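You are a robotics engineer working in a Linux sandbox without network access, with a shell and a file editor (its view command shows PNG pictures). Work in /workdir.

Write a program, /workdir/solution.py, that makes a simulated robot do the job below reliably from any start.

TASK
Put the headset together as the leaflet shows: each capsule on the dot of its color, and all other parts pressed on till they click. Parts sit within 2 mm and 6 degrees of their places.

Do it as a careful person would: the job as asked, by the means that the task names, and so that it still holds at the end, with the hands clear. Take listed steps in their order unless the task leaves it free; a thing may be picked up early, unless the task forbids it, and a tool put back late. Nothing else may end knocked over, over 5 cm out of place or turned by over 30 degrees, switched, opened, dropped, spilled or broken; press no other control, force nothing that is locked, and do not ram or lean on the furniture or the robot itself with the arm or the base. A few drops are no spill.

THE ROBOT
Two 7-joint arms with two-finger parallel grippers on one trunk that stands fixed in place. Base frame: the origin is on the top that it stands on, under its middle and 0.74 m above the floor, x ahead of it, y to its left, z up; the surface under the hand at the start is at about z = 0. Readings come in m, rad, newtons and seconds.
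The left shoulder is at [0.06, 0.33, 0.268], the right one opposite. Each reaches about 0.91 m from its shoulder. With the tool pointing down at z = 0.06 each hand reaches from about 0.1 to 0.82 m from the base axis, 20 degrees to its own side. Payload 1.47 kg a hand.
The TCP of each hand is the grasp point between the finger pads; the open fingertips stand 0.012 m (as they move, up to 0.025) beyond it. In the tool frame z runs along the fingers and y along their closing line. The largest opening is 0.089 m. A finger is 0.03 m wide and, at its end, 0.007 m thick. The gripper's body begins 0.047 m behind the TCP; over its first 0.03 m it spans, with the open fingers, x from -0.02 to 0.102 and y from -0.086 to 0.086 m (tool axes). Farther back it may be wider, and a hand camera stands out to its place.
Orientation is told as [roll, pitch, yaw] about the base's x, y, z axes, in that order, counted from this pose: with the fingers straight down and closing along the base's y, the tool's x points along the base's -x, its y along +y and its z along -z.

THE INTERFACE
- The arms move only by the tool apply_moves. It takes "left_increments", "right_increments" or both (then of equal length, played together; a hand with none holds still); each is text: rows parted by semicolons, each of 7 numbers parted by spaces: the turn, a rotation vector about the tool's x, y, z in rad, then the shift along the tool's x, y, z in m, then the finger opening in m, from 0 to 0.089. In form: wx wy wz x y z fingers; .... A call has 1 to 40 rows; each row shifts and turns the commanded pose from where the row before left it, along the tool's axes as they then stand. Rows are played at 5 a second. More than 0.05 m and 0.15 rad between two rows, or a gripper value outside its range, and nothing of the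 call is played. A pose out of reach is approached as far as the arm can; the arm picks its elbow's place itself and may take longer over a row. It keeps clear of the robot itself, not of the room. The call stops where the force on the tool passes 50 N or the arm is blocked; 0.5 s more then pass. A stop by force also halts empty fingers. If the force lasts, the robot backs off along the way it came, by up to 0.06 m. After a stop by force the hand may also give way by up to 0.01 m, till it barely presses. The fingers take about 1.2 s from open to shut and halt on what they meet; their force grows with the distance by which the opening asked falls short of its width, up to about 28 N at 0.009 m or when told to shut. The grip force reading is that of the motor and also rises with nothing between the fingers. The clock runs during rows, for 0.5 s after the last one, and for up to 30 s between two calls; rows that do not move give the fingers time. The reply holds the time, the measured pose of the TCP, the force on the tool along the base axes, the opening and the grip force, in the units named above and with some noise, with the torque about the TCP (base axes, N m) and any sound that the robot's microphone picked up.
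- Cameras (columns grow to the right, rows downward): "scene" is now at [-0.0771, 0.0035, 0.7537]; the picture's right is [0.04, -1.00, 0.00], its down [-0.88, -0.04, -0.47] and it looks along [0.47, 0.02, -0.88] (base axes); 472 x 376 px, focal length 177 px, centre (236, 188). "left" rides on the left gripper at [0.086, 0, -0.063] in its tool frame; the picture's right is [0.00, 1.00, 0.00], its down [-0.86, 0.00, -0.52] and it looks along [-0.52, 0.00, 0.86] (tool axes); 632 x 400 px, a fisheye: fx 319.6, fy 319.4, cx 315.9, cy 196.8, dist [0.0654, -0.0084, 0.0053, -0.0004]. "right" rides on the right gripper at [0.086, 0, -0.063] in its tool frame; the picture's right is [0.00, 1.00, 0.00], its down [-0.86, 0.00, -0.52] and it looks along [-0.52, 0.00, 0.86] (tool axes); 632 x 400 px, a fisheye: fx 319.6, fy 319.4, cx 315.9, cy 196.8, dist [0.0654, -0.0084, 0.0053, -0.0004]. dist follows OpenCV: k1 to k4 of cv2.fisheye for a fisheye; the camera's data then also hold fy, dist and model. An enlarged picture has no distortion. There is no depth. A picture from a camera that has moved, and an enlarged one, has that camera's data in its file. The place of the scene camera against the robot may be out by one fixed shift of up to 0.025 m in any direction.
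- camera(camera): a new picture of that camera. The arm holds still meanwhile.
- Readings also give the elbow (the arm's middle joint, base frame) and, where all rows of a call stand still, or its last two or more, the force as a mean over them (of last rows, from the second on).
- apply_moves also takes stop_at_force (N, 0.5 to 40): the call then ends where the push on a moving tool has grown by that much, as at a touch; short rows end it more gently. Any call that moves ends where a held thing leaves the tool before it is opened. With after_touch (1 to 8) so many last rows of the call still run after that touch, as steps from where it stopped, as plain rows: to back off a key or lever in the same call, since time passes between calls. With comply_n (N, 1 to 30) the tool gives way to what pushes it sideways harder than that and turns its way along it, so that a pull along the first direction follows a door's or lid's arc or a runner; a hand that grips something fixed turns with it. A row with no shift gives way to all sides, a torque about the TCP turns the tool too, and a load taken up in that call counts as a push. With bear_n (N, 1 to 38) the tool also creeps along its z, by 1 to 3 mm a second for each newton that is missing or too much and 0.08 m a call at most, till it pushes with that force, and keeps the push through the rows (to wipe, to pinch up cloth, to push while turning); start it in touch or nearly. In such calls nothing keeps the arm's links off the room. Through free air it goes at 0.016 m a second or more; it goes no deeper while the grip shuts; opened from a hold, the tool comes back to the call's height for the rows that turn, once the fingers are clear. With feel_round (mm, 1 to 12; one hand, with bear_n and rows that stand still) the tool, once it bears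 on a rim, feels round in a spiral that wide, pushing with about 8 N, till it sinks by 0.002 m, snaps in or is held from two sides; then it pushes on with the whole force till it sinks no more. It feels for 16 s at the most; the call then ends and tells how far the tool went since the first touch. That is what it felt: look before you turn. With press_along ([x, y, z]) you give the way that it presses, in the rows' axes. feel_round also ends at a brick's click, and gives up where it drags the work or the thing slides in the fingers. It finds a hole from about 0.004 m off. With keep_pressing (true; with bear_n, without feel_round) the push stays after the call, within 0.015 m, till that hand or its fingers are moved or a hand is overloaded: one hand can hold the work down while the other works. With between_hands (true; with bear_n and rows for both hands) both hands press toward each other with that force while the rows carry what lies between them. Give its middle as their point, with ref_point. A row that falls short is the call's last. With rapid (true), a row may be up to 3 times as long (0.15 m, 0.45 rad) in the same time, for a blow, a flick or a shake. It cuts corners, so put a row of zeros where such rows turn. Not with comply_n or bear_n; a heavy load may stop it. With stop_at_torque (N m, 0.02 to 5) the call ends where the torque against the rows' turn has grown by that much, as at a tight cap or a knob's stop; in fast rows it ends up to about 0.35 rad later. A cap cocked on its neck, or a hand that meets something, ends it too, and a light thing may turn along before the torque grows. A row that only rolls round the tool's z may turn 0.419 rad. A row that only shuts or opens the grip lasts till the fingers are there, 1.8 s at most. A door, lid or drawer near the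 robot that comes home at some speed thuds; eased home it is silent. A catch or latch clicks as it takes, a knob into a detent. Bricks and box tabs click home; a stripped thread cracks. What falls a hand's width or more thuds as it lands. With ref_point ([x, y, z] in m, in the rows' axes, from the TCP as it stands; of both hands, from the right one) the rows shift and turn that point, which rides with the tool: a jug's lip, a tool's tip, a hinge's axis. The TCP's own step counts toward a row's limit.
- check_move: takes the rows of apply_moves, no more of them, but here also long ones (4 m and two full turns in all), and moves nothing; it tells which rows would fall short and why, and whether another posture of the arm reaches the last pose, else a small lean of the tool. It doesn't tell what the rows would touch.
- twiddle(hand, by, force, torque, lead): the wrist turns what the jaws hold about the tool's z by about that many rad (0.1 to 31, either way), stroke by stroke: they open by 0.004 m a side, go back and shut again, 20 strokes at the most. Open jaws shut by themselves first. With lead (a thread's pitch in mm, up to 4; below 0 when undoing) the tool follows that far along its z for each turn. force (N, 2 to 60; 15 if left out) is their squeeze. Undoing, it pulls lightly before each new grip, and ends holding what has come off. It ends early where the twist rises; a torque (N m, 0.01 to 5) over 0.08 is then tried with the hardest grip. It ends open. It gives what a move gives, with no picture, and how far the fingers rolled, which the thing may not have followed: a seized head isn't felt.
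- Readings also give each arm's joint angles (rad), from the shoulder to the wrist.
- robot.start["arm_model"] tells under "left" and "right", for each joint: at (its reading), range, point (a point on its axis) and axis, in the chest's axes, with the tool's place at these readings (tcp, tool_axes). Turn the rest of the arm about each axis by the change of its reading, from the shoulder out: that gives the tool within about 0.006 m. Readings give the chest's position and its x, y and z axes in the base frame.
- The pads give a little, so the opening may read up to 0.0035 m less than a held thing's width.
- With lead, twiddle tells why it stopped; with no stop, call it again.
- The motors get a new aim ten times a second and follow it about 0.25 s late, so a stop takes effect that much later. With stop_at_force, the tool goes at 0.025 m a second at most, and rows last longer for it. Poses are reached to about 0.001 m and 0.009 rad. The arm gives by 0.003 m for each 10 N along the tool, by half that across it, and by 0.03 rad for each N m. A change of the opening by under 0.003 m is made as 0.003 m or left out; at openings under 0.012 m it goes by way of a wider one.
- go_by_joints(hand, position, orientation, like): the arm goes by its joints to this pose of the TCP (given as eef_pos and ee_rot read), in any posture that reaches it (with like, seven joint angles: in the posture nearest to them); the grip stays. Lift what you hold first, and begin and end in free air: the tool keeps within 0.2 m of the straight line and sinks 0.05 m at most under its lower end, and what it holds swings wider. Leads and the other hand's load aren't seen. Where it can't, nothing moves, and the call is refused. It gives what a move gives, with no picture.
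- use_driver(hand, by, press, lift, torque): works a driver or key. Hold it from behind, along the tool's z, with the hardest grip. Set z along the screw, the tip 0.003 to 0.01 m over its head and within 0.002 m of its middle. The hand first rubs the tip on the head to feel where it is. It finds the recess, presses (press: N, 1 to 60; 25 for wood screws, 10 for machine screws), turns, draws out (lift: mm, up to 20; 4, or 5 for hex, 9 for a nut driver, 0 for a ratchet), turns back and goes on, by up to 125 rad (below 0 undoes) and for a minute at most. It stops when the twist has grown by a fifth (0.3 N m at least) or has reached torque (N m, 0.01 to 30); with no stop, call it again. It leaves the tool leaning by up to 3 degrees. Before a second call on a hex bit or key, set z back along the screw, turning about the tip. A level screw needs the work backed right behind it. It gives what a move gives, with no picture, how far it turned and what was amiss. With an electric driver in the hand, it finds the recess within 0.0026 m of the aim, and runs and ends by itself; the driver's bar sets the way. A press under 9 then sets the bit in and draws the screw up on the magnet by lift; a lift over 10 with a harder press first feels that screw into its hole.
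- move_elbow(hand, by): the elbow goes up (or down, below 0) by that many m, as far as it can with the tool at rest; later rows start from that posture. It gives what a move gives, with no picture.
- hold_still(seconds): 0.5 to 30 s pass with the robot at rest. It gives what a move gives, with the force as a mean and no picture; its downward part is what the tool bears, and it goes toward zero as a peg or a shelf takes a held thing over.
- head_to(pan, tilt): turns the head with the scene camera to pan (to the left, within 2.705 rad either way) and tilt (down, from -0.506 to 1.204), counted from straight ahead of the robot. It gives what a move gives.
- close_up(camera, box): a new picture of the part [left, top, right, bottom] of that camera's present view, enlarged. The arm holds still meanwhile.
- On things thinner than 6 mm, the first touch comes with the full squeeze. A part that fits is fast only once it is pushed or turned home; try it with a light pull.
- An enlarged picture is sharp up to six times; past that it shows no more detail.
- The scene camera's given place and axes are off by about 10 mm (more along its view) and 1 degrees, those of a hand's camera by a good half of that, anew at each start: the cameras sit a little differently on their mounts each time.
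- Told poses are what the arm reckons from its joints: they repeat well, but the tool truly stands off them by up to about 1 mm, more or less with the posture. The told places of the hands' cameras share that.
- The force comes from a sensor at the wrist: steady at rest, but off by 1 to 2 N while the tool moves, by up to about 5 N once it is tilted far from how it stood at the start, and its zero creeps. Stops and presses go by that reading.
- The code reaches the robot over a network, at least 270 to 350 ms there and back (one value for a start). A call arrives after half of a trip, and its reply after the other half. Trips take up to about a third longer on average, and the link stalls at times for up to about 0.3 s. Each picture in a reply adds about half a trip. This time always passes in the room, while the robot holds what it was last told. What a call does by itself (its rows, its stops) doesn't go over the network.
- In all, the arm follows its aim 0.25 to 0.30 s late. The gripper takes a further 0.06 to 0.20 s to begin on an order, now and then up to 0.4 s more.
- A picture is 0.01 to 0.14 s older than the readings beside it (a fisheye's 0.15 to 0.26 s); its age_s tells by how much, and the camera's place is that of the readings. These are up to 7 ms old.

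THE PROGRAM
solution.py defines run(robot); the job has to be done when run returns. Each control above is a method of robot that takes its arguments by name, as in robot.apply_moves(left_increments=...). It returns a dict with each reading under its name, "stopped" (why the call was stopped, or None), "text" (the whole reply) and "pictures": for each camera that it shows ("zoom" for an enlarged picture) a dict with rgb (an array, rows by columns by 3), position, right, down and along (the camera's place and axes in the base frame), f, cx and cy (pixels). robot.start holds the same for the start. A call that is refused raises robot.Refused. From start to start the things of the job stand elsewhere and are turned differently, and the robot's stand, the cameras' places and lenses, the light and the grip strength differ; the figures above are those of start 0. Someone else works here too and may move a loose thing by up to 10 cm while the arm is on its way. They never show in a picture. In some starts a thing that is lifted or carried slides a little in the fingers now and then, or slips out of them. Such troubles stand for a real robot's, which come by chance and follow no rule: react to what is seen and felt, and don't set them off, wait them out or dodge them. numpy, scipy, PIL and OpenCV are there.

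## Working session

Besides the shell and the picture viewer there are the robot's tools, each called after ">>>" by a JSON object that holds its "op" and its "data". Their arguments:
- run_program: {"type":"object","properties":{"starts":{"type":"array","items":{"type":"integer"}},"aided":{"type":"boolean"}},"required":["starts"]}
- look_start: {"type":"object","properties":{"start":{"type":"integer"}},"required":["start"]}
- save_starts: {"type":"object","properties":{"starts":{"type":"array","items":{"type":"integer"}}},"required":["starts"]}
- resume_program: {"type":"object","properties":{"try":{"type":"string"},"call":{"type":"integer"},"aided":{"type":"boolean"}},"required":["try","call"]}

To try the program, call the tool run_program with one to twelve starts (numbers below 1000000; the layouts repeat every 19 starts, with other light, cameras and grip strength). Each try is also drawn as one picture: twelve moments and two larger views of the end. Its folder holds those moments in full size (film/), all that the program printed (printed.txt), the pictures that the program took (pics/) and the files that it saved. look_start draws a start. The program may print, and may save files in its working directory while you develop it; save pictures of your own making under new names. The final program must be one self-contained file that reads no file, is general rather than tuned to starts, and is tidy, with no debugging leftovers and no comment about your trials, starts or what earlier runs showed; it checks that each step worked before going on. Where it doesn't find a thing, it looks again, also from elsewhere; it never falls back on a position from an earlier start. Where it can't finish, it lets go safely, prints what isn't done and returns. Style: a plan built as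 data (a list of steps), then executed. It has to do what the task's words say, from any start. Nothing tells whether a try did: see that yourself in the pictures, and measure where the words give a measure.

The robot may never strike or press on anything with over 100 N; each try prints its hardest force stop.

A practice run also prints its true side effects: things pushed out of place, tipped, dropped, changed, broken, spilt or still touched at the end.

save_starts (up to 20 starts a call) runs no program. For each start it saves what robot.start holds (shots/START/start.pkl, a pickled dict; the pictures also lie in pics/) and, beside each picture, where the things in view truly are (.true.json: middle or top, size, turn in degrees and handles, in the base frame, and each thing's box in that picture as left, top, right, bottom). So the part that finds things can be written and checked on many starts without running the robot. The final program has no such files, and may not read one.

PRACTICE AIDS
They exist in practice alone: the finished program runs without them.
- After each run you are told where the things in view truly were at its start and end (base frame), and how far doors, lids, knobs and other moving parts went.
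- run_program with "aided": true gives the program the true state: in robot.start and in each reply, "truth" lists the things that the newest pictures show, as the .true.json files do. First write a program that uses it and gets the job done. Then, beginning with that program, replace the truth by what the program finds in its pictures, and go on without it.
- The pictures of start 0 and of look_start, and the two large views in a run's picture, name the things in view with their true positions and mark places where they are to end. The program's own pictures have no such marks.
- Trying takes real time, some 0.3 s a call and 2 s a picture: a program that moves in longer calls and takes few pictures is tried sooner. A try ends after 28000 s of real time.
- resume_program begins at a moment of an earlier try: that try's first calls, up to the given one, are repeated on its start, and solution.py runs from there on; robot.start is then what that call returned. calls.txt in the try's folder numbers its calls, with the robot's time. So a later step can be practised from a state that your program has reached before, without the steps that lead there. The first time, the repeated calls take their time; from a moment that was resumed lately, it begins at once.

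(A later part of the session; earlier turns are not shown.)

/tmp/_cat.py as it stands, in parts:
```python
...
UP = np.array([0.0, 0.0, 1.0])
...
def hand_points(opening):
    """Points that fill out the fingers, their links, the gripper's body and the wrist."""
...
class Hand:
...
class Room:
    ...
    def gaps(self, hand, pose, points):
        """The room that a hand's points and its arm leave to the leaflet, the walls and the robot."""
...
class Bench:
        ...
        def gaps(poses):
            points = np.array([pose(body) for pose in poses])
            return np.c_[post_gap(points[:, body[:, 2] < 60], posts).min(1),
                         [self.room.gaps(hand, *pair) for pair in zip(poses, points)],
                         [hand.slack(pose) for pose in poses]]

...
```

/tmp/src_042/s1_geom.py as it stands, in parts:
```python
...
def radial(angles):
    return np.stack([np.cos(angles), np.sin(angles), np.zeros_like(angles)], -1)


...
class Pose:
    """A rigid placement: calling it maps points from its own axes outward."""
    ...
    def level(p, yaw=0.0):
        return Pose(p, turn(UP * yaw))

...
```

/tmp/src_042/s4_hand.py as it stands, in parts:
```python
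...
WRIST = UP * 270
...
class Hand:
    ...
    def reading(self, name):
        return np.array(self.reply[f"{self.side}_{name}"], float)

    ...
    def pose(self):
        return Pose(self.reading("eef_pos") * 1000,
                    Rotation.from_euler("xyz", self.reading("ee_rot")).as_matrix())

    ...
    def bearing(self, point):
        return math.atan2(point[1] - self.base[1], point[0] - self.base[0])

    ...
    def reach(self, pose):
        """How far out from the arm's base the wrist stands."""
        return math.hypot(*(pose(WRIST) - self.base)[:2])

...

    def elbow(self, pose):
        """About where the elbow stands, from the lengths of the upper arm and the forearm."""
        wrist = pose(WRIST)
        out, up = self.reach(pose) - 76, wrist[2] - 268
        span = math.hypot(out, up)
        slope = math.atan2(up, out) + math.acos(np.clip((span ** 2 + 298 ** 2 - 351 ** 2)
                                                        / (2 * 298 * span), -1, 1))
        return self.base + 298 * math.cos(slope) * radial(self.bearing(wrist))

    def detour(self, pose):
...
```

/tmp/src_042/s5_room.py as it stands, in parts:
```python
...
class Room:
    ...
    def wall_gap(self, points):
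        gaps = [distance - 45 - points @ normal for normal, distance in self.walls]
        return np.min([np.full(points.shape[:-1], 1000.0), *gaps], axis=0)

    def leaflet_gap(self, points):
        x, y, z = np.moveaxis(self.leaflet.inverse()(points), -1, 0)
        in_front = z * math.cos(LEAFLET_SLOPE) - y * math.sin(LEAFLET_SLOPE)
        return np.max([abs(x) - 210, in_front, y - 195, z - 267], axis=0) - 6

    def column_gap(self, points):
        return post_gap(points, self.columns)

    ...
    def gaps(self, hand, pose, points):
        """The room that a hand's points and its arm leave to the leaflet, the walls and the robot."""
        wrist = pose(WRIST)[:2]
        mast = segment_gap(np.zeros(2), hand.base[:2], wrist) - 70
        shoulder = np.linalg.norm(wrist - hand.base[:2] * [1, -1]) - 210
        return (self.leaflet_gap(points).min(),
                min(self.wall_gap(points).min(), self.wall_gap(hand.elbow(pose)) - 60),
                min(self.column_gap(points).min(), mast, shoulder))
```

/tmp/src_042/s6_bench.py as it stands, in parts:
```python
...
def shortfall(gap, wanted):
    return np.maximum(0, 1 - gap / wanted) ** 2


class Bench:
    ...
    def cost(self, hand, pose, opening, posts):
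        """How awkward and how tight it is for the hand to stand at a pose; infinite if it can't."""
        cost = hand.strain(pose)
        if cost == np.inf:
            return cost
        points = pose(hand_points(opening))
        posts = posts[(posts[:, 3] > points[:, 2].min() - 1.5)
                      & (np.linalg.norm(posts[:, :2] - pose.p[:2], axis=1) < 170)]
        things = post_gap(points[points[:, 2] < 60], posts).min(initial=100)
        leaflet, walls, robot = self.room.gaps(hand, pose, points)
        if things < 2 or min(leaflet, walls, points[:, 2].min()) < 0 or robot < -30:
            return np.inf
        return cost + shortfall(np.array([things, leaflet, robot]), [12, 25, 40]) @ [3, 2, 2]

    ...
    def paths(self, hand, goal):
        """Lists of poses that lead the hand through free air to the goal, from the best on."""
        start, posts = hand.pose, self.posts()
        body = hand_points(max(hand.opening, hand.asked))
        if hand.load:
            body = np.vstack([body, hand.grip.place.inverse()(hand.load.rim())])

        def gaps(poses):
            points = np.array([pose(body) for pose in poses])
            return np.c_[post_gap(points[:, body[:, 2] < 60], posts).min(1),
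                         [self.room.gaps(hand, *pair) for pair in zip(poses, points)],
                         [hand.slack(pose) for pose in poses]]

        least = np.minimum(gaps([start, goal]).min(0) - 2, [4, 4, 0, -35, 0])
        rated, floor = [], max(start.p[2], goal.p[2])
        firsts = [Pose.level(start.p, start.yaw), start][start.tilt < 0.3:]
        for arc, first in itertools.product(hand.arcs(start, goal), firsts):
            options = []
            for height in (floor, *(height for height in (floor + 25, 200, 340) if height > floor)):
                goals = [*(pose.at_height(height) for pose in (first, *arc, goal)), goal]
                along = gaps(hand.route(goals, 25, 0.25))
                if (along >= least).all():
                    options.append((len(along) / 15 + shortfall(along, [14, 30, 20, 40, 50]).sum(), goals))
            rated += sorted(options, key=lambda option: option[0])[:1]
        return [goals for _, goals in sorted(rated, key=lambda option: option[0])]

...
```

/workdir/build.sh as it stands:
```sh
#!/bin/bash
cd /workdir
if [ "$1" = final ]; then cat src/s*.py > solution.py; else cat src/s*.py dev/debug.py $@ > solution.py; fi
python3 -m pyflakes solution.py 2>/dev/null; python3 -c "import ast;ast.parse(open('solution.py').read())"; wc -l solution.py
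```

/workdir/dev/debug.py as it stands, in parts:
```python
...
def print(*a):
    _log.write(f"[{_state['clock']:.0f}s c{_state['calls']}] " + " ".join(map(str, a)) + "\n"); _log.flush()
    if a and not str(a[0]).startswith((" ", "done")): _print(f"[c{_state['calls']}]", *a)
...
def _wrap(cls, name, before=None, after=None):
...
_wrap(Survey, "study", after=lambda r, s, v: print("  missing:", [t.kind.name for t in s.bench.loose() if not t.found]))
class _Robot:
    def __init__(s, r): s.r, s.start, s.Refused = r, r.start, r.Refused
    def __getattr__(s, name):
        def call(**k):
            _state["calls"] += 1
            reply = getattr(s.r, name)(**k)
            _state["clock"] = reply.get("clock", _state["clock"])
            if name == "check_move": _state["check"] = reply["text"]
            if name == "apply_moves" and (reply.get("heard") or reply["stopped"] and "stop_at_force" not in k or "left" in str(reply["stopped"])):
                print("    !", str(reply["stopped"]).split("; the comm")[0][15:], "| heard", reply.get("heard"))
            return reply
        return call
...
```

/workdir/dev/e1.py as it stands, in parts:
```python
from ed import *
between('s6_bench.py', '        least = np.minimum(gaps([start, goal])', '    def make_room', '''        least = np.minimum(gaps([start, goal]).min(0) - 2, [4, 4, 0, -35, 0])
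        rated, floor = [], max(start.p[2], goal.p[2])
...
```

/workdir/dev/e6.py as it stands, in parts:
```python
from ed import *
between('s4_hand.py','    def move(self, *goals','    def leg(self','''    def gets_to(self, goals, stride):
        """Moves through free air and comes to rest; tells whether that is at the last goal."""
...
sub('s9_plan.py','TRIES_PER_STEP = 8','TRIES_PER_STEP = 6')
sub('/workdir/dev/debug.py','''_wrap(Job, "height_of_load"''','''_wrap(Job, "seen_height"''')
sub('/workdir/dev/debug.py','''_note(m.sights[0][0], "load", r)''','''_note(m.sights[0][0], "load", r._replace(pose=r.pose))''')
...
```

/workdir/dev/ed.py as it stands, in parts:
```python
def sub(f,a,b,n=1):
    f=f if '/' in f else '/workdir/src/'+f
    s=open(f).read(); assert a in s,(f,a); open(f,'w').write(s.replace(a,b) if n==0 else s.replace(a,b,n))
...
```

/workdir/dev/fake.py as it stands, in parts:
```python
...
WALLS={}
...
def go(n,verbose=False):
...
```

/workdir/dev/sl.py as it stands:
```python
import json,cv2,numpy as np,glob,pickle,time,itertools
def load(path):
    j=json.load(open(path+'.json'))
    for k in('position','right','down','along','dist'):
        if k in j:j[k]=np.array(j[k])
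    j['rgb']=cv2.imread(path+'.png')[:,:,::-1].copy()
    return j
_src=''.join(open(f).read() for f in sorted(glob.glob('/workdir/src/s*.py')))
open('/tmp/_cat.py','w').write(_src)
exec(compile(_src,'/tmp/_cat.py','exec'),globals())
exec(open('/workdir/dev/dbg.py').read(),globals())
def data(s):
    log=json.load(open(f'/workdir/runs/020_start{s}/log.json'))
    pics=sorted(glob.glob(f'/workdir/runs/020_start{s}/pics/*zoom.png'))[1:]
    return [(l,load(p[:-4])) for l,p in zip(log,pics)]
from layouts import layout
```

```bash
cd /workdir; cat > /tmp/e90.py <<'E'
from ed import *
sub('s4_hand.py','''    def elbow(self, pose):
        """About where the elbow stands, from the lengths of the upper arm and the forearm."""
        wrist = pose(WRIST)
        out, up = self.reach(pose) - 76, wrist[2] - 268
''','''    def elbows(self, pose):
        """About where the elbow stands: at its highest, and swung out as far as the arm may choose to."""
        wrist = pose(WRIST)
        out, up = self.reach(pose) - 76, wrist[2] - 268
''')
sub('s4_hand.py','''        return self.base + 298 * math.cos(slope) * radial(self.bearing(wrist))
''','''        ahead = 298 * math.cos(slope)
        aside = 70 + max(-0.9 * ahead, 0.3 * ahead)
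        return Pose.level(self.base, self.bearing(wrist))([(ahead, y, 0) for y in (0, aside, -aside)])
''')
sub('s5_room.py','''        """The room that a hand's points and its arm leave to the leaflet, the walls and the robot."""
        wrist = pose(WRIST)[:2]
''','''        """The room that a hand's points and its arm leave to the leaflet, the walls and the robot,
        and that which is left to the walls if the elbow swings out."""
        wrist, elbow = pose(WRIST)[:2], self.wall_gap(hand.elbows(pose))
''')
sub('s5_room.py','''        return (self.leaflet_gap(points).min(),
                min(self.wall_gap(points).min(), self.wall_gap(hand.elbow(pose)) - 60),
                min(self.column_gap(points).min(), mast, shoulder))
''','''        return (self.leaflet_gap(points).min(), min(self.wall_gap(points).min(), elbow[0] - 60),
                min(self.column_gap(points).min(), mast, shoulder), elbow.min() - 90)
''')
sub('s6_bench.py','leaflet, walls, robot = self.room.gaps','leaflet, walls, robot, elbow = self.room.gaps')
sub('s6_bench.py','shortfall(np.array([things, leaflet, robot]), [12, 25, 40]) @ [3, 2, 2]','shortfall(np.array([things, leaflet, robot, elbow]), [12, 25, 40, 30]) @ [3, 2, 2, 2]')
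sub('s6_bench.py','''[4, 4, 0, -35, 0])
''','''[4, 4, 0, -35, -np.inf, 0])
''')
sub('s6_bench.py','''                    options.append((len(along) / 15 + shortfall(along, [14, 30, 20, 40, 50]).sum(), goals))
''','''                    tightness = shortfall(along, [14, 30, 20, 40, 30, 50]).sum()
                    options.append((len(along) / 15 + tightness, goals))
''')
E
cd dev; PYTHONPATH=.:$PYTHONPATH python3 /tmp/e90.py; cd ..; grep -n "class Pose" -A50 src/s1_geom.py | head -70
python3 - <<'E'
s=open('/workdir/dev/debug.py').read()
if 'elbow.txt' not in s:
    s=s.replace('class _Robot:','''_el = open("elbow.txt", "w")
def _elbow(r, h, *a, **k):
    _el.write(_json.dumps([h.side, _state["calls"], h.pose.p.round().tolist(), h.pose(WRIST).round().tolist(), (h.reading("elbow") * 1000).round().tolist(), h.elbows(h.pose).round().tolist(), h.reading("joint angles").round(2).tolist()]) + "\\n"); _el.flush()
_wrap(Hand, "play", after=_elbow)
_wrap(Room, "__init__", after=lambda r, room, *a: print("  walls", [(round(math.degrees(math.atan2(n[1], n[0]))), float(d)) for n, d in room.walls]))
class _Robot:''')
    open('/workdir/dev/debug.py','w').write(s)
E
cd dev; (timeout 550 python3 fake.py 1 12 9 10 18 2 3 4 5 6 > /tmp/f1.txt 2>&1 &  timeout 550 python3 fake.py 0 7 8 11 13 14 15 16 17 > /tmp/f2.txt 2>&1; wait); cat /tmp/f1.txt /tmp/f2.txt | cut -c1-400
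```

```text
94:class Pose:
95-    """A rigid placement: calling it maps points from its own axes outward."""
96-
97-    def __init__(self, p=(0, 0, 0), R=None):
98-        self.p = np.array(p, float)
99-        self.R = np.eye(3) if R is None else R
100-
101-    @staticmethod
102-    def level(p, yaw=0.0):
103-        return Pose(p, turn(UP * yaw))
104-
105-    @staticmethod
106-    def leaning(p, yaw, lean):
107-        return Pose(p, turn(UP * yaw) @ turn([0, lean, 0]))
108-
109-    def __call__(self, points):
110-        return np.asarray(points, float) @ self.R.T + self.p
111-
112-    def __mul__(self, other):
113-        return Pose(self(other.p), self.R @ other.R)
114-
115-    def inverse(self):
116-        return Pose(-self.p @ self.R, self.R.T)
117-
118-    def shifted(self, by):
119-        return Pose(self.p + by, self.R)
120-
121-    def at_height(self, z):
122-        return Pose([*self.p[:2], z], self.R)
123-
124-    def nudged(self, step, axes=None):
125-        """Shifted by step[:3] and turned in place by step[3:], both given in `axes`."""
126-        axes = np.eye(3) if axes is None else axes
127-        return Pose(self.p + axes @ step[:3], turn(axes @ step[3:]) @ self.R)
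128-
129-    @property
130-    def yaw(self):
131-        return math.atan2(self.R[1, 0] - self.R[0, 1], self.R[0, 0] + self.R[1, 1])
132-
133-    @property
134-    def tilt(self):
135-        return math.acos(np.clip(self.R[2, 2], -1, 1))
136-
137-    @property
138-    def angle(self):
139-        return Rotation.from_matrix(self.R).magnitude()
140-
141-
142-class Shape:
143-    """Solids, and sample points on the edges that they show in a picture.
144-
1 tiles 7 calls 287 rows 1318 cpu 50: SHIFT frame l0.1 l0.0 ->[327. 184.] | l0.4 l0.1 l0.1 | l0.0 l0.2 l0.1 | l0.6 l0.1 l0.1 | l0.0 l0.1 l0.1 | r0.4 r0.5 r0.2 | l0.0 l0.3 l0.0 | l1.1 l2.5 r1.2 | SHIFT foam l4.0* l1.6* ->[158. 109.] l0.0 l0.2 l0.0
12 tiles 3 calls 242 rows 1133 cpu 31: | l0.1 l0.1 l0.1 | SHIFT red capsule l0.8* l0.8* ->[307. 334.] l0.1 l0.0 l0.0 | SHIFT grille l0.8* l0.8* ->[245. 184.] l0.1 l0.0 l0.0 | l0.3 l0.0 l0.0 | l0.0 l0.3 l0.0 | l0.3 l0.3 l0.0 | l1.1 l2.5 l1.3 | l0.4 l0.3 l0.1
9 tiles 9 calls 289 rows 1307 cpu 34: | r0.0 r0.1 r0.1 | l5.3 l0.1 l0.1 | l0.0 l0.1 l0.0 | l1.0 l0.1 l0.1 | l3.3 l0.4 l0.1 | SHIFT cushion r1.9* r1.6* ->[ 292. -279.] r0.1 r0.3 r0.0 | l0.5 l1.7 l1.4 | l0.5 l0.6 l0.4
10 tiles 6 calls 291 rows 1428 cpu 46: | SHIFT blue capsule r2.6* r1.6* ->[ 271. -210.] r0.1 r0.1 r0.0 | r0.1 r0.2 r0.2 | r0.5 r0.0 r0.0 | r0.1 r0.2 r0.2 | r0.1 r0.3 r0.0 | l0.0 l0.5 l0.2 | SHIFT boom r3.8* r1.7* ->[145.  99.] r0.3 r1.6 r1.3 | SHIFT foam r1.9* r1.6* ->[ 265. -229.] r0.3 r0.2 r0.0
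18 tiles 3 calls 272 rows 1287 cpu 32: SHIFT frame r0.4 r0.1 ->[ 225. -117.] | r0.6 r0.1 r0.1 | r0.1 r0.1 r0.1 | r0.1 r0.1 r0.1 | r0.0 r0.0 r0.0 | r0.0 r0.3 r0.0 | l0.4 l0.4 l0.1 | SHIFT boom r4.2* r1.8* ->[141.  97.] r1.4 r2.6 r1.3 | r0.1 r0.3 r0.1
2 tiles 4 calls 251 rows 1179 cpu 27: | r6.9 r0.2 r0.2 | l0.0 l0.0 l0.0 | l0.0 l0.0 l0.0 | l0.0 l0.0 l0.0 | l0.8 l0.4 l0.1 | r0.0 r0.3 r0.0 | r7.3 r3.7 l1.7 | r0.2 r3.2 r3.0
3 tiles 4 calls 251 rows 1216 cpu 32: | r0.0 r0.1 r0.1 | SHIFT red capsule l0.9* l0.8* ->[299. 232.] l0.1 l0.1 l0.0 | l0.1 l0.0 l0.0 | l0.1 l0.0 l0.0 | l0.6 l0.4 l0.1 | r0.0 r0.3 r0.0 | l0.5 l1.7 l1.4 | r0.4 r0.6 r0.4
4 tiles 4 calls 274 rows 1310 cpu 39: | l0.2 l0.1 l0.1 | l0.1 l0.1 l0.1 | SHIFT grille l1.6* l1.6* ->[212. 166.] l0.4 l0.0 l0.0 | r0.8 r0.1 r0.1 | l0.0 l0.3 l0.0 | SHIFT cushion r1.9* r1.7* ->[ 271. -191.] r0.0 r0.4 r0.1 | SHIFT boom l3.4* l2.0* ->[314. 330.] l0.6 l1.5 l1.3 | l3.8 l0.3 l0.2
5 tiles 3 calls 222 rows 991 cpu 20: | l0.1 l0.0 l0.0 | l0.3 l0.0 l0.0 | l0.0 l0.0 l0.0 | r0.3 r0.0 r0.0 | r0.3 r0.3 r0.0 | r0.0 r0.3 r0.0 | r2.2 r1.7 r1.5 | x x r9.3 r0.2 r0.0
6 tiles 6 calls 261 rows 1268 cpu 28: | l0.1 l0.0 l0.0 | l0.0 l0.0 l0.0 | l0.0 l0.0 l0.0 | l0.0 l0.0 l0.0 | l0.0 l0.3 l0.0 | r0.0 r0.3 r0.0 | SHIFT boom l1.6* l1.9* ->[248. 173.] l0.8 l1.4 l1.2 | l0.0 l0.4 l0.2
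0 tiles 6 calls 268 rows 1217 cpu 31: | r0.1 r0.0 r0.0 | r1.9 r0.1 r0.1 | r0.0 r0.0 r0.0 | r0.5 r0.1 r0.1 | l0.0 l0.3 l0.0 | SHIFT cushion r1.6* r1.6* ->[ 240. -162.] r0.0 r0.3 r0.0 | l0.0 l1.6 l1.3 | r0.0 r0.2 r0.0
7 tiles 8 calls 256 rows 1246 cpu 31: | r0.1 r0.1 r0.0 | l0.0 l0.0 l0.0 | l0.0 l0.0 l0.0 | r0.0 r0.0 r0.0 | l0.5 l0.3 l0.0 | r0.0 r0.3 r0.0 | r7.1 r2.7 l1.3 | r0.2 r0.4 r0.2
8 tiles 4 calls 292 rows 1368 cpu 39: | SHIFT blue capsule r1.1* r0.8* ->[ 236. -166.] r0.1 r0.0 r0.0 | l0.2 l0.2 l0.1 | r2.0 r0.0 r0.0 | r0.0 r0.0 r0.0 | SHIFT cushion l2.9* x l1.8* ->[228. 173.] l0.3 l0.4 l0.1 | r0.0 r0.3 r0.0 | l1.0 l1.9 l1.7 | r0.0 r2.3 r2.1
11 tiles 4 calls 240 rows 1134 cpu 28: | r0.1 r0.1 r0.0 | r0.1 r0.4 r0.3 | r0.1 r0.1 r0.1 | r0.2 r0.4 r0.3 | r0.1 r0.4 r0.1 | l0.8 l0.6 l0.2 | SHIFT boom l3.4* l2.1* ->[306. 347.] l0.4 l1.5 l1.3 | l0.5 l0.3 l0.1
13 tiles 4 calls 242 rows 1194 cpu 25: | r0.0 r0.1 r0.1 | r0.1 r0.1 r0.0 | r0.1 r0.1 r0.1 | r0.0 r0.0 r0.0 | r0.0 r0.3 r0.0 | l0.0 l0.3 l0.0 | SHIFT boom l1.9* l1.6* ->[184. 137.] l1.0 l2.6 l1.3 | r0.4 r0.3 r0.1
14 tiles 6 calls 238 rows 1145 cpu 29: | r0.5 r0.6 r0.6 | r0.0 r0.1 r0.1 | r4.6 r0.6 r0.6 | r0.1 r0.1 r0.1 | l0.0 l0.3 l0.0 | l0.2 l0.3 l0.0 | l0.0 l2.1 l1.6 | l4.0 l0.2 l0.0
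15 tiles 3 calls 245 rows 1136 cpu 25: | r0.1 r0.1 r0.1 | r0.2 r0.1 r0.1 | l0.0 l0.0 l0.0 | r0.0 r0.1 r0.1 | r0.1 r0.3 r0.0 | l0.0 l0.3 l0.0 | SHIFT boom l4.3* l1.6* ->[306. 333.] l0.2 l1.5 l1.3 | l0.1 l0.3 l0.1
16 tiles 3 calls 240 rows 1114 cpu 29: | SHIFT blue capsule r0.8* r0.8* ->[ 305. -235.] r0.0 r0.1 r0.0 | r0.0 r0.0 r0.0 | r1.1 r0.1 r0.1 | r0.1 r0.0 r0.0 | l0.0 l0.3 l0.0 | l0.1 l0.3 l0.0 | l0.1 l1.6 l1.4 | r0.0 r0.2 r0.0
17 tiles 3 calls 231 rows 1049 cpu 26: | l5.1 l0.1 l0.1 | l0.2 l0.1 l0.1 | l0.1 l0.1 l0.1 | l0.1 l0.1 l0.1 | l0.1 l0.3 l0.0 | l0.3 l0.3 l0.0 | SHIFT boom l4.9* l4.9* ->[256. 220.] l0.6 l2.4 l1.9 | l5.2 l0.2 l0.0
```

```bash
cd /workdir/dev; cat > fake2.py <<'E'
import fake,sys
from fake import *
from scipy.spatial.distance import cdist
_play=Hand.play; REC={}
def play(h,poses,**k):
    o,=[x for x in fake.JOB.bench.hands if x is not h]
    def pts(h,p): 
        E=h.elbows(p)[0]+UP*540; W=p(WRIST)
        return np.vstack([p(hand_points(89)), np.linspace(E,W,6)])
    B=pts(o,o.pose)
    d=min(cdist(pts(h,p),B).min() for p in poses)
    REC['hh']=min(REC.get('hh',(1e9,)),(round(d),h.side,tuple(o.pose.p.round())))
    room=fake.JOB.bench.room
    if room:
        e=min((round(room.gaps(h,p,p(hand_points(40)))[3]),tuple(p.p.round())) for p in poses)
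        REC['el']=min(REC.get('el',(1e9,)),e)
    return _play(h,poses,**k)
Hand.play=play
import builtins
for n in map(int,sys.argv[1:]):
    REC.clear(); p=builtins.print; builtins.print=lambda *a,**k:None
    fake.go(n); builtins.print=p
    print(n,str(REC).replace('np.float64',''),[(round(math.degrees(math.atan2(a[1],a[0]))),float(b)) for a,b in WALLS[n]],flush=True)
E
(timeout 570 python3 fake2.py 1 12 9 10 18 2 3 4 5 6 > /tmp/f1.txt 2>&1 &  timeout 570 python3 fake2.py 0 7 8 11 13 14 15 16 17 > /tmp/f2.txt 2>&1; wait); cat /tmp/f1.txt /tmp/f2.txt | cut -c1-300
```

```text
1 {'hh': (1, 'left', ((239.0), (158.0), (90.0))), 'el': (-56, ((267.0), (-56.0), (300.0)))} [(45, 1130.0), (-45, 510.0)]
12 {'hh': (88, 'right', ((314.0), (422.0), (300.0))), 'el': (15, ((272.0), (-118.0), (330.0)))} [(46, 1120.0), (-44, 600.0)]
9 {'hh': (37, 'left', ((-44.0), (-716.0), (330.0))), 'el': (-22, ((104.0), (140.0), (103.0)))} [(89, 720.0), (-1, 730.0)]
10 {'hh': (101, 'left', ((-44.0), (-716.0), (330.0))), 'el': (31, ((254.0), (167.0), (300.0)))} [(88, 740.0), (-2, 700.0)]
18 {'hh': (43, 'left', ((330.0), (-330.0), (300.0))), 'el': (-5, ((333.0), (151.0), (355.0)))} [(89, 640.0), (-1, 840.0)]
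2 {'hh': (35, 'right', ((-18.0), (620.0), (330.0))), 'el': (4, ((220.0), (218.0), (192.0)))} [(90, 830.0), (0, 750.0)]
3 {'hh': (31, 'right', ((218.0), (272.0), (74.0))), 'el': (-65, ((218.0), (272.0), (226.0)))} [(90, 690.0), (0, 780.0)]
4 {'hh': (39, 'right', ((267.0), (6.0), (78.0))), 'el': (-25, ((280.0), (222.0), (225.0)))} [(90, 730.0), (0, 720.0)]
5 {'hh': (2, 'right', ((343.0), (47.0), (330.0))), 'el': (-62, ((295.0), (163.0), (96.0)))} [(91, 570.0), (1, 790.0)]
6 {'hh': (69, 'left', ((406.0), (-130.0), (330.0))), 'el': (12, ((232.0), (223.0), (112.0)))} [(88, 810.0), (-2, 810.0)]
0 {'hh': (15, 'left', ((163.0), (-239.0), (72.0))), 'el': (-21, ((335.0), (202.0), (263.0)))} [(91, 660.0), (1, 780.0)]
7 {'hh': (51, 'right', ((397.0), (71.0), (87.0))), 'el': (-49, ((146.0), (130.0), (225.0)))} [(90, 710.0), (0, 790.0)]
8 {'hh': (104, 'left', ((359.0), (-79.0), (300.0))), 'el': (-42, ((216.0), (217.0), (355.0)))} [(90, 750.0), (0, 660.0)]
11 {'hh': (90, 'left', ((360.0), (-330.0), (330.0))), 'el': (71, ((267.0), (314.0), (300.0)))} [(91, 840.0), (1, 800.0)]
13 {'hh': (59, 'right', ((292.0), (45.0), (90.0))), 'el': (-41, ((188.0), (121.0), (74.0)))} [(91, 620.0), (1, 800.0)]
14 {'hh': (130, 'right', ((426.0), (463.0), (300.0))), 'el': (75, ((267.0), (156.0), (300.0)))} [(89, 790.0), (-1, 790.0)]
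15 {'hh': (87, 'right', ((331.0), (92.0), (78.0))), 'el': (78, ((286.0), (215.0), (330.0)))} [(91, 810.0), (1, 820.0)]
16 {'hh': (138, 'right', ((368.0), (134.0), (318.0))), 'el': (22, ((317.0), (315.0), (87.0)))} [(91, 670.0), (1, 840.0)]
17 {'hh': (38, 'left', ((-140.0), (-676.0), (330.0))), 'el': (23, ((245.0), (181.0), (91.0)))} [(89, 740.0), (-1, 790.0)]
```

```bash
cd /workdir; ./build.sh; awk 'length>110' src/*.py
```

```text
1980 solution.py
```

>>> {"op": "run_program", "data": {"starts": [96,134,153,107,126,145,100,119,98,108,102,103]}}

```text
start 96: the program ran to its end; ended at 1100 s after 636 calls; force stops 0; side effects: none; picture: runs/045_start96/film.png
truly, at the start (base frame, m): headset frame middle [0.277, 0.321, 0.009], turned -36.0 degrees; blue speaker capsule middle [0.139, 0.021, 0.009], turned -130.0 degrees; red speaker capsule middle [0.542, 0.321, 0.009], turned 3.0 degrees; speaker grille middle [0.486, 0.367, 0.008], turned 60.0 degrees; ear cushion middle [0.345, 0.619, 0.008], turned 86.0 degrees; speaker grille middle [0.403, 0.089, 0.008], turned 59.0 degrees; ear cushion middle [0.267, -0.056, 0.008], turned -79.0 degrees; microphone boom middle [0.584, 0.413, 0.012], turned -40.0 degrees; foam windscreen middle [0.038, 0.229, 0.012], turned -171.0 degrees; headset leaflet middle [0.513, -0.059, 0.133], turned -138.0 degrees
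truly, at the end (base frame, m): headset frame middle [0.332, 0.259, 0.009], turned -5.0 degrees; blue speaker capsule middle [0.285, 0.199, 0.014], turned 30.0 degrees; red speaker capsule middle [0.385, 0.189, 0.014], turned 11.0 degrees; speaker grille middle [0.384, 0.19, 0.018], turned -35.0 degrees; ear cushion middle [0.384, 0.19, 0.027], turned 25.0 degrees; speaker grille middle [0.285, 0.199, 0.018], turned 84.0 degrees; ear cushion middle [0.285, 0.199, 0.027], turned -65.0 degrees; microphone boom middle [0.271, 0.136, 0.015], turned -5.0 degrees; foam windscreen middle [0.293, 0.097, 0.025], turned -93.0 degrees; headset leaflet middle [0.513, -0.059, 0.133], turned -138.0 degrees
[c60] setback at blue capsule onto the blue dot: the blue capsule has left the fingers
[c73] setback at blue capsule onto the blue dot: the right hand did not get through
[c81] setback at blue capsule onto the blue dot: the right hand did not get through
[c180] setback at red capsule onto the red dot: the red capsule is not where it was
[c479] setback at foam onto the pin: the foam has slid in the fingers
[c636] end: 1100 s, 64 pictures, real 2244 s, cpu 260

start 134: the program ran to its end; ended at 1017 s after 489 calls; force stops 0; side effects: none; picture: runs/045_start134/film.png
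truly, at the start (base frame, m): headset frame middle [0.277, 0.321, 0.009], turned -36.0 degrees; blue speaker capsule middle [0.139, 0.021, 0.009], turned -130.0 degrees; red speaker capsule middle [0.542, 0.321, 0.009], turned 3.0 degrees; speaker grille middle [0.486, 0.367, 0.008], turned 60.0 degrees; ear cushion middle [0.345, 0.619, 0.008], turned 86.0 degrees; speaker grille middle [0.403, 0.089, 0.008], turned 59.0 degrees; ear cushion middle [0.267, -0.056, 0.008], turned -79.0 degrees; microphone boom middle [0.584, 0.413, 0.012], turned -40.0 degrees; foam windscreen middle [0.038, 0.229, 0.012], turned -171.0 degrees; headset leaflet middle [0.513, -0.059, 0.133], turned -138.0 degrees
truly, at the end (base frame, m): headset frame middle [0.293, 0.212, 0.009], turned -1.0 degrees; red speaker capsule middle [0.35, 0.146, 0.014], turned -84.0 degrees; speaker grille middle [0.35, 0.146, 0.018], turned -2.0 degrees; ear cushion middle [0.35, 0.146, 0.027], turned 14.0 degrees; speaker grille middle [0.25, 0.149, 0.018], turned 74.0 degrees; ear cushion middle [0.25, 0.149, 0.027], turned -62.0 degrees; microphone boom middle [0.241, 0.085, 0.015], turned -2.0 degrees; foam windscreen middle [0.266, 0.047, 0.025], turned -102.0 degrees; headset leaflet middle [0.513, -0.059, 0.133], turned -138.0 degrees
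[c55] setback at blue capsule onto the blue dot: the blue capsule has left the fingers
[c125] setback at red capsule onto the red dot: the red capsule has left the fingers
[c157] setback at red capsule onto the red dot: the fingers had no room by the red capsule
[c489] end: 1017 s, 60 pictures, real 2093 s, cpu 230

start 153: the program ran to its end; ended at 743 s after 400 calls; force stops 0; side effects: none; picture: runs/045_start153/film.png
truly, at the start (base frame, m): headset frame middle [0.277, 0.321, 0.009], turned -36.0 degrees; blue speaker capsule middle [0.139, 0.021, 0.009], turned -130.0 degrees; red speaker capsule middle [0.542, 0.321, 0.009], turned 3.0 degrees; speaker grille middle [0.486, 0.367, 0.008], turned 60.0 degrees; ear cushion middle [0.345, 0.619, 0.008], turned 86.0 degrees; speaker grille middle [0.403, 0.089, 0.008], turned 59.0 degrees; ear cushion middle [0.267, -0.056, 0.008], turned -79.0 degrees; microphone boom middle [0.584, 0.413, 0.012], turned -40.0 degrees; foam windscreen middle [0.038, 0.229, 0.012], turned -171.0 degrees; headset leaflet middle [0.513, -0.059, 0.133], turned -138.0 degrees
truly, at the end (base frame, m): headset frame middle [0.337, 0.254, 0.009], turned -6.0 degrees; red speaker capsule middle [0.388, 0.184, 0.014], turned -33.0 degrees; speaker grille middle [0.388, 0.184, 0.018], turned -2.0 degrees; ear cushion middle [0.388, 0.184, 0.027], turned 21.0 degrees; speaker grille middle [0.289, 0.195, 0.018], turned 38.0 degrees; ear cushion middle [0.289, 0.195, 0.027], turned -74.0 degrees; microphone boom middle [0.275, 0.132, 0.015], turned -5.0 degrees; foam windscreen middle [0.298, 0.093, 0.025], turned -66.0 degrees; headset leaflet middle [0.513, -0.059, 0.133], turned -138.0 degrees
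[c147] setback at grille onto the red dot: the grille has slid in the fingers
[c400] end: 743 s, 49 pictures, real 1664 s, cpu 131

start 107: the program ran to its end; ended at 650 s after 361 calls; force stops 0; side effects: none; picture: runs/045_start107/film.png
truly, at the start (base frame, m): headset frame middle [0.444, 0.52, 0.009], turned -20.0 degrees; blue speaker capsule middle [0.225, 0.145, 0.009], turned 177.0 degrees; red speaker capsule middle [0.267, 0.334, 0.009], turned -56.0 degrees; speaker grille middle [0.245, 0.264, 0.008], turned 93.0 degrees; ear cushion middle [0.638, 0.272, 0.008], turned -30.0 degrees; speaker grille middle [0.483, 0.224, 0.008], turned -23.0 degrees; ear cushion middle [0.321, 0.225, 0.008], turned 126.0 degrees; microphone boom middle [0.559, 0.339, 0.012], turned 50.0 degrees; foam windscreen middle [0.134, 0.014, 0.012], turned 127.0 degrees; headset leaflet middle [0.5, -0.071, 0.133], turned -125.0 degrees
truly, at the end (base frame, m): headset frame middle [0.454, 0.521, 0.009], turned -20.0 degrees; blue speaker capsule middle [0.393, 0.475, 0.014], turned -53.0 degrees; red speaker capsule middle [0.486, 0.441, 0.014], turned -31.0 degrees; speaker grille middle [0.393, 0.475, 0.018], turned 133.0 degrees; ear cushion middle [0.487, 0.441, 0.027], turned -20.0 degrees; speaker grille middle [0.487, 0.441, 0.018], turned 2.0 degrees; ear cushion middle [0.393, 0.475, 0.027], turned 160.0 degrees; microphone boom middle [0.363, 0.417, 0.015], turned -20.0 degrees; foam windscreen middle [0.374, 0.374, 0.025], turned 168.0 degrees; headset leaflet middle [0.5, -0.071, 0.133], turned -125.0 degrees
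[c361] end: 650 s, 49 pictures, real 1575 s, cpu 119

start 126: the program ran to its end; ended at 1931 s after 778 calls; force stops 0; side effects: none; picture: runs/045_start126/film.png
truly, at the start (base frame, m): headset frame middle [0.444, 0.52, 0.009], turned -20.0 degrees; blue speaker capsule middle [0.225, 0.145, 0.009], turned 177.0 degrees; red speaker capsule middle [0.267, 0.334, 0.009], turned -56.0 degrees; speaker grille middle [0.245, 0.264, 0.008], turned 93.0 degrees; ear cushion middle [0.638, 0.272, 0.008], turned -30.0 degrees; speaker grille middle [0.483, 0.224, 0.008], turned -23.0 degrees; ear cushion middle [0.321, 0.225, 0.008], turned 126.0 degrees; microphone boom middle [0.559, 0.339, 0.012], turned 50.0 degrees; foam windscreen middle [0.134, 0.014, 0.012], turned 127.0 degrees; headset leaflet middle [0.5, -0.071, 0.133], turned -125.0 degrees
truly, at the end (base frame, m): headset frame middle [0.279, 0.472, 0.009], turned -96.0 degrees; blue speaker capsule middle [0.219, 0.519, 0.014], turned 172.0 degrees; red speaker capsule middle [0.209, 0.42, 0.014], turned -92.0 degrees; speaker grille middle [0.219, 0.52, 0.018], turned 58.0 degrees; ear cushion middle [0.218, 0.521, 0.044], turned -154.0 degrees; speaker grille middle [0.209, 0.42, 0.018], turned -74.0 degrees; ear cushion middle [0.219, 0.52, 0.027], turned 90.0 degrees; microphone boom middle [0.559, 0.339, 0.012], turned 50.0 degrees; foam windscreen middle [0.134, 0.014, 0.012], turned 127.0 degrees; headset leaflet middle [0.5, -0.071, 0.133], turned -125.0 degrees
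[c227] setback at cushion onto the red dot: the frame is not where it was
[c272] setback at cushion onto the red dot: the frame is not where it was
[c298] setback at cushion onto the red dot: the cushion is not where it was
[c330] setback at cushion onto the red dot: the frame is not where it was
[c368] setback at cushion onto the red dot: the frame is not where it was
[c427] setback at cushion onto the red dot: the left hand has met something
[c433] setback at cushion onto the red dot: the frame is not where it was
[c446] setback at cushion onto the red dot: the left hand has met something
[c452] setback at cushion onto the red dot: the frame is not where it was
[c462] setback at cushion onto the red dot: the cushion does not show clearly on the red dot
[c467] setback at cushion onto the red dot: the cushion is not on the red dot
[c504] setback at cushion onto the red dot: the cushion did not come down to the table
[c547] setback at cushion onto the red dot: the left hand did not get through
[c549] setback at cushion onto the red dot: the left hand did not get through
[c559] setback at cushion onto the red dot: the left hand did not get through
[c574] setback at cushion onto the red dot: the cushion did not come down to the table
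[c645] setback at cushion onto the red dot: the frame is not where it was
[c679] setback at cushion onto the red dot: the left hand did not get through
[c712] setback at cushion onto the red dot: the frame is not where it was
[c773] setback at cushion onto the red dot: the left hand has met something
[c773] not done: cushion onto the red dot; boom onto the peg; foam onto the pin; withdraw
[c778] end: 1931 s, 114 pictures, real 3705 s, cpu 718

start 145: the program ran to its end; ended at 588 s after 325 calls; force stops 0; side effects: none; picture: runs/045_start145/film.png
truly, at the start (base frame, m): headset frame middle [0.444, 0.52, 0.009], turned -20.0 degrees; blue speaker capsule middle [0.225, 0.145, 0.009], turned 177.0 degrees; red speaker capsule middle [0.267, 0.334, 0.009], turned -56.0 degrees; speaker grille middle [0.245, 0.264, 0.008], turned 93.0 degrees; ear cushion middle [0.638, 0.272, 0.008], turned -30.0 degrees; speaker grille middle [0.483, 0.224, 0.008], turned -23.0 degrees; ear cushion middle [0.321, 0.225, 0.008], turned 126.0 degrees; microphone boom middle [0.559, 0.339, 0.012], turned 50.0 degrees; foam windscreen middle [0.134, 0.014, 0.012], turned 127.0 degrees; headset leaflet middle [0.5, -0.071, 0.133], turned -125.0 degrees
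truly, at the end (base frame, m): headset frame middle [0.457, 0.524, 0.009], turned -20.0 degrees; blue speaker capsule middle [0.396, 0.478, 0.014], turned -113.0 degrees; red speaker capsule middle [0.49, 0.444, 0.014], turned -46.0 degrees; speaker grille middle [0.396, 0.478, 0.018], turned 133.0 degrees; ear cushion middle [0.49, 0.444, 0.027], turned -20.0 degrees; speaker grille middle [0.49, 0.444, 0.018], turned 2.0 degrees; ear cushion middle [0.396, 0.478, 0.027], turned 160.0 degrees; microphone boom middle [0.367, 0.42, 0.015], turned -20.0 degrees; foam windscreen middle [0.378, 0.377, 0.025], turned 171.0 degrees; headset leaflet middle [0.5, -0.071, 0.133], turned -125.0 degrees
[c325] end: 588 s, 44 pictures, real 1446 s, cpu 91

start 100: the program ran to its end; ended at 583 s after 322 calls; force stops 0; side effects: none; picture: runs/045_start100/film.png
truly, at the start (base frame, m): headset frame middle [0.377, -0.092, 0.009], turned -164.0 degrees; blue speaker capsule middle [0.273, 0.065, 0.009], turned 5.0 degrees; red speaker capsule middle [0.295, 0.163, 0.009], turned -159.0 degrees; speaker grille middle [0.375, 0.145, 0.008], turned 18.0 degrees; ear cushion middle [0.201, -0.154, 0.008], turned -104.0 degrees; speaker grille middle [0.28, -0.256, 0.008], turned -97.0 degrees; ear cushion middle [0.337, -0.341, 0.008], turned -171.0 degrees; microphone boom middle [0.171, 0.188, 0.012], turned 136.0 degrees; foam windscreen middle [0.244, -0.406, 0.012], turned -48.0 degrees; headset leaflet middle [0.644, -0.024, 0.133], turned -94.0 degrees
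truly, at the end (base frame, m): headset frame middle [0.389, -0.083, 0.009], turned -163.0 degrees; blue speaker capsule middle [0.411, -0.01, 0.014], turned 7.0 degrees; red speaker capsule middle [0.315, -0.038, 0.014], turned 173.0 degrees; speaker grille middle [0.411, -0.01, 0.018], turned 4.0 degrees; ear cushion middle [0.411, -0.01, 0.027], turned -117.0 degrees; speaker grille middle [0.315, -0.038, 0.018], turned -35.0 degrees; ear cushion middle [0.315, -0.038, 0.027], turned -126.0 degrees; microphone boom middle [0.4, 0.055, 0.015], turned -164.0 degrees; foam windscreen middle [0.365, 0.083, 0.025], turned 25.0 degrees; headset leaflet middle [0.644, -0.024, 0.133], turned -94.0 degrees
[c322] end: 583 s, 40 pictures, real 1375 s, cpu 87

start 119: the program ran to its end; ended at 1066 s after 535 calls; force stops 0; side effects: none; picture: runs/045_start119/film.png
truly, at the start (base frame, m): headset frame middle [0.377, -0.092, 0.009], turned -164.0 degrees; blue speaker capsule middle [0.273, 0.065, 0.009], turned 5.0 degrees; red speaker capsule middle [0.295, 0.163, 0.009], turned -159.0 degrees; speaker grille middle [0.375, 0.145, 0.008], turned 18.0 degrees; ear cushion middle [0.201, -0.154, 0.008], turned -104.0 degrees; speaker grille middle [0.28, -0.256, 0.008], turned -97.0 degrees; ear cushion middle [0.337, -0.341, 0.008], turned -171.0 degrees; microphone boom middle [0.171, 0.188, 0.012], turned 136.0 degrees; foam windscreen middle [0.244, -0.407, 0.012], turned -49.0 degrees; headset leaflet middle [0.644, -0.024, 0.133], turned -94.0 degrees
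truly, at the end (base frame, m): headset frame middle [0.366, -0.111, 0.009], turned -159.0 degrees; blue speaker capsule middle [0.382, -0.037, 0.014], turned 26.0 degrees; red speaker capsule middle [0.289, -0.072, 0.014], turned -170.0 degrees; speaker grille middle [0.382, -0.037, 0.018], turned 9.0 degrees; ear cushion middle [0.382, -0.037, 0.027], turned -85.0 degrees; speaker grille middle [0.289, -0.072, 0.018], turned -31.0 degrees; ear cushion middle [0.289, -0.072, 0.027], turned -118.0 degrees; microphone boom middle [0.368, 0.027, 0.015], turned -161.0 degrees; foam windscreen middle [0.331, 0.053, 0.025], turned 169.0 degrees; headset leaflet middle [0.644, -0.024, 0.133], turned -94.0 degrees
[c183] setback at cushion onto the blue dot: the cushion is not where it was
[c359] setback at foam onto the pin: the foam has slid in the fingers
[c404] setback at foam onto the pin: the foam has slid in the fingers
[c415] setback at foam onto the pin: the foam did not come down to the table
[c484] setback at foam onto the pin: the foam has slid in the fingers
[c535] end: 1066 s, 69 pictures, real 2100 s, cpu 228

start 98: the program ran to its end; ended at 626 s after 337 calls; force stops 0; side effects: none; picture: runs/045_start98/film.png
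truly, at the start (base frame, m): headset frame middle [0.394, -0.029, 0.009], turned 177.0 degrees; blue speaker capsule middle [0.243, -0.061, 0.009], turned -1.0 degrees; red speaker capsule middle [0.219, 0.272, 0.009], turned 56.0 degrees; speaker grille middle [0.418, 0.154, 0.008], turned 132.0 degrees; ear cushion middle [0.126, -0.008, 0.008], turned 176.0 degrees; speaker grille middle [0.258, -0.118, 0.008], turned -92.0 degrees; ear cushion middle [0.389, -0.417, 0.008], turned 177.0 degrees; microphone boom middle [0.351, 0.258, 0.012], turned -7.0 degrees; foam windscreen middle [0.306, -0.26, 0.012], turned -50.0 degrees; headset leaflet middle [0.651, 0.045, 0.133], turned -94.0 degrees
truly, at the end (base frame, m): headset frame middle [0.402, -0.035, 0.009], turned 176.0 degrees; blue speaker capsule middle [0.447, 0.025, 0.014], turned -4.0 degrees; red speaker capsule middle [0.348, 0.032, 0.014], turned 20.0 degrees; speaker grille middle [0.447, 0.026, 0.018], turned 113.0 degrees; ear cushion middle [0.447, 0.026, 0.027], turned -172.0 degrees; speaker grille middle [0.348, 0.033, 0.018], turned -66.0 degrees; ear cushion middle [0.348, 0.033, 0.027], turned -112.0 degrees; microphone boom middle [0.459, 0.089, 0.015], turned 177.0 degrees; foam windscreen middle [0.435, 0.127, 0.025], turned -17.0 degrees; headset leaflet middle [0.651, 0.045, 0.133], turned -94.0 degrees
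[c337] end: 626 s, 43 pictures, real 1461 s, cpu 93

start 108: the program ran to its end; ended at 657 s after 352 calls; force stops 0; side effects: none; picture: runs/045_start108/film.png
truly, at the start (base frame, m): headset frame middle [0.381, -0.042, 0.009], turned -97.0 degrees; blue speaker capsule middle [0.441, -0.341, 0.009], turned 85.0 degrees; red speaker capsule middle [0.208, 0.022, 0.009], turned -32.0 degrees; speaker grille middle [0.38, -0.191, 0.008], turned -116.0 degrees; ear cushion middle [0.408, 0.205, 0.008], turned 57.0 degrees; speaker grille middle [0.323, -0.354, 0.008], turned 126.0 degrees; ear cushion middle [0.183, -0.055, 0.008], turned -95.0 degrees; microphone boom middle [0.146, 0.194, 0.012], turned 76.0 degrees; foam windscreen middle [0.471, -0.218, 0.012], turned -136.0 degrees; headset leaflet middle [0.64, -0.185, 0.133], turned -89.0 degrees
truly, at the end (base frame, m): headset frame middle [0.387, -0.042, 0.009], turned -97.0 degrees; blue speaker capsule middle [0.329, 0.007, 0.014], turned 18.0 degrees; red speaker capsule middle [0.316, -0.092, 0.014], turned -54.0 degrees; speaker grille middle [0.329, 0.007, 0.018], turned -94.0 degrees; ear cushion middle [0.316, -0.092, 0.027], turned 22.0 degrees; speaker grille middle [0.316, -0.092, 0.018], turned -167.0 degrees; ear cushion middle [0.329, 0.007, 0.027], turned -97.0 degrees; microphone boom middle [0.266, 0.023, 0.015], turned -98.0 degrees; foam windscreen middle [0.226, 0.003, 0.025], turned -131.0 degrees
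[c42] setback at blue capsule onto the blue dot: the grip on the blue capsule is not right
[c48] setback at blue capsule onto the blue dot: the blue capsule is not where it was
[c352] end: 657 s, 49 pictures, real 1456 s, cpu 111

start 102: the program ran to its end; ended at 650 s after 355 calls; force stops 0; side effects: none; picture: runs/045_start102/film.png
truly, at the start (base frame, m): headset frame middle [0.372, -0.001, 0.009], turned -166.0 degrees; blue speaker capsule middle [0.182, 0.049, 0.009], turned -129.0 degrees; red speaker capsule middle [0.366, 0.23, 0.009], turned 49.0 degrees; speaker grille middle [0.209, -0.02, 0.008], turned -176.0 degrees; ear cushion middle [0.146, 0.13, 0.008], turned 35.0 degrees; speaker grille middle [0.427, -0.317, 0.008], turned -2.0 degrees; ear cushion middle [0.317, -0.223, 0.008], turned -80.0 degrees; microphone boom middle [0.267, 0.337, 0.012], turned -36.0 degrees; foam windscreen middle [0.388, -0.17, 0.012], turned 106.0 degrees; headset leaflet middle [0.664, -0.013, 0.133], turned -90.0 degrees
truly, at the end (base frame, m): headset frame middle [0.378, -0.003, 0.009], turned -167.0 degrees; blue speaker capsule middle [0.404, 0.069, 0.014], turned -117.0 degrees; red speaker capsule middle [0.306, 0.046, 0.014], turned 19.0 degrees; speaker grille middle [0.403, 0.069, 0.018], turned -148.0 degrees; ear cushion middle [0.403, 0.069, 0.027], turned 64.0 degrees; speaker grille middle [0.306, 0.046, 0.018], turned 72.0 degrees; ear cushion middle [0.306, 0.046, 0.027], turned -51.0 degrees; microphone boom middle [0.396, 0.133, 0.015], turned -166.0 degrees; foam windscreen middle [0.362, 0.163, 0.025], turned 133.0 degrees
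[c355] end: 649 s, 44 pictures, real 1508 s, cpu 105

start 103: the program ran to its end; ended at 799 s after 429 calls; force stops 0; side effects: none; picture: runs/045_start103/film.png
truly, at the start (base frame, m): headset frame middle [0.265, 0.044, 0.009], turned -75.0 degrees; blue speaker capsule middle [0.195, -0.246, 0.009], turned 93.0 degrees; red speaker capsule middle [0.312, 0.307, 0.009], turned 100.0 degrees; speaker grille middle [0.236, 0.211, 0.008], turned 5.0 degrees; ear cushion middle [0.028, 0.213, 0.008], turned 150.0 degrees; speaker grille middle [0.177, -0.11, 0.008], turned 155.0 degrees; ear cushion middle [0.313, -0.249, 0.008], turned -12.0 degrees; microphone boom middle [0.357, 0.403, 0.012], turned 35.0 degrees; foam windscreen middle [0.363, -0.328, 0.012], turned -39.0 degrees; headset leaflet middle [0.541, 0.016, 0.133], turned -94.0 degrees
truly, at the end (base frame, m): headset frame middle [0.268, 0.046, 0.009], turned -76.0 degrees; blue speaker capsule middle [0.196, 0.07, 0.014], turned 136.0 degrees; red speaker capsule middle [0.219, -0.026, 0.014], turned 84.0 degrees; speaker grille middle [0.196, 0.071, 0.018], turned -26.0 degrees; ear cushion middle [0.196, 0.071, 0.027], turned -152.0 degrees; speaker grille middle [0.219, -0.026, 0.018], turned 153.0 degrees; ear cushion middle [0.219, -0.026, 0.027], turned 32.0 degrees; microphone boom middle [0.131, 0.063, 0.015], turned -76.0 degrees; foam windscreen middle [0.102, 0.03, 0.025], turned -6.0 degrees
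[c73] setback at blue capsule onto the blue dot: no hand gets there
[c429] end: 799 s, 53 pictures, real 1755 s, cpu 138
```

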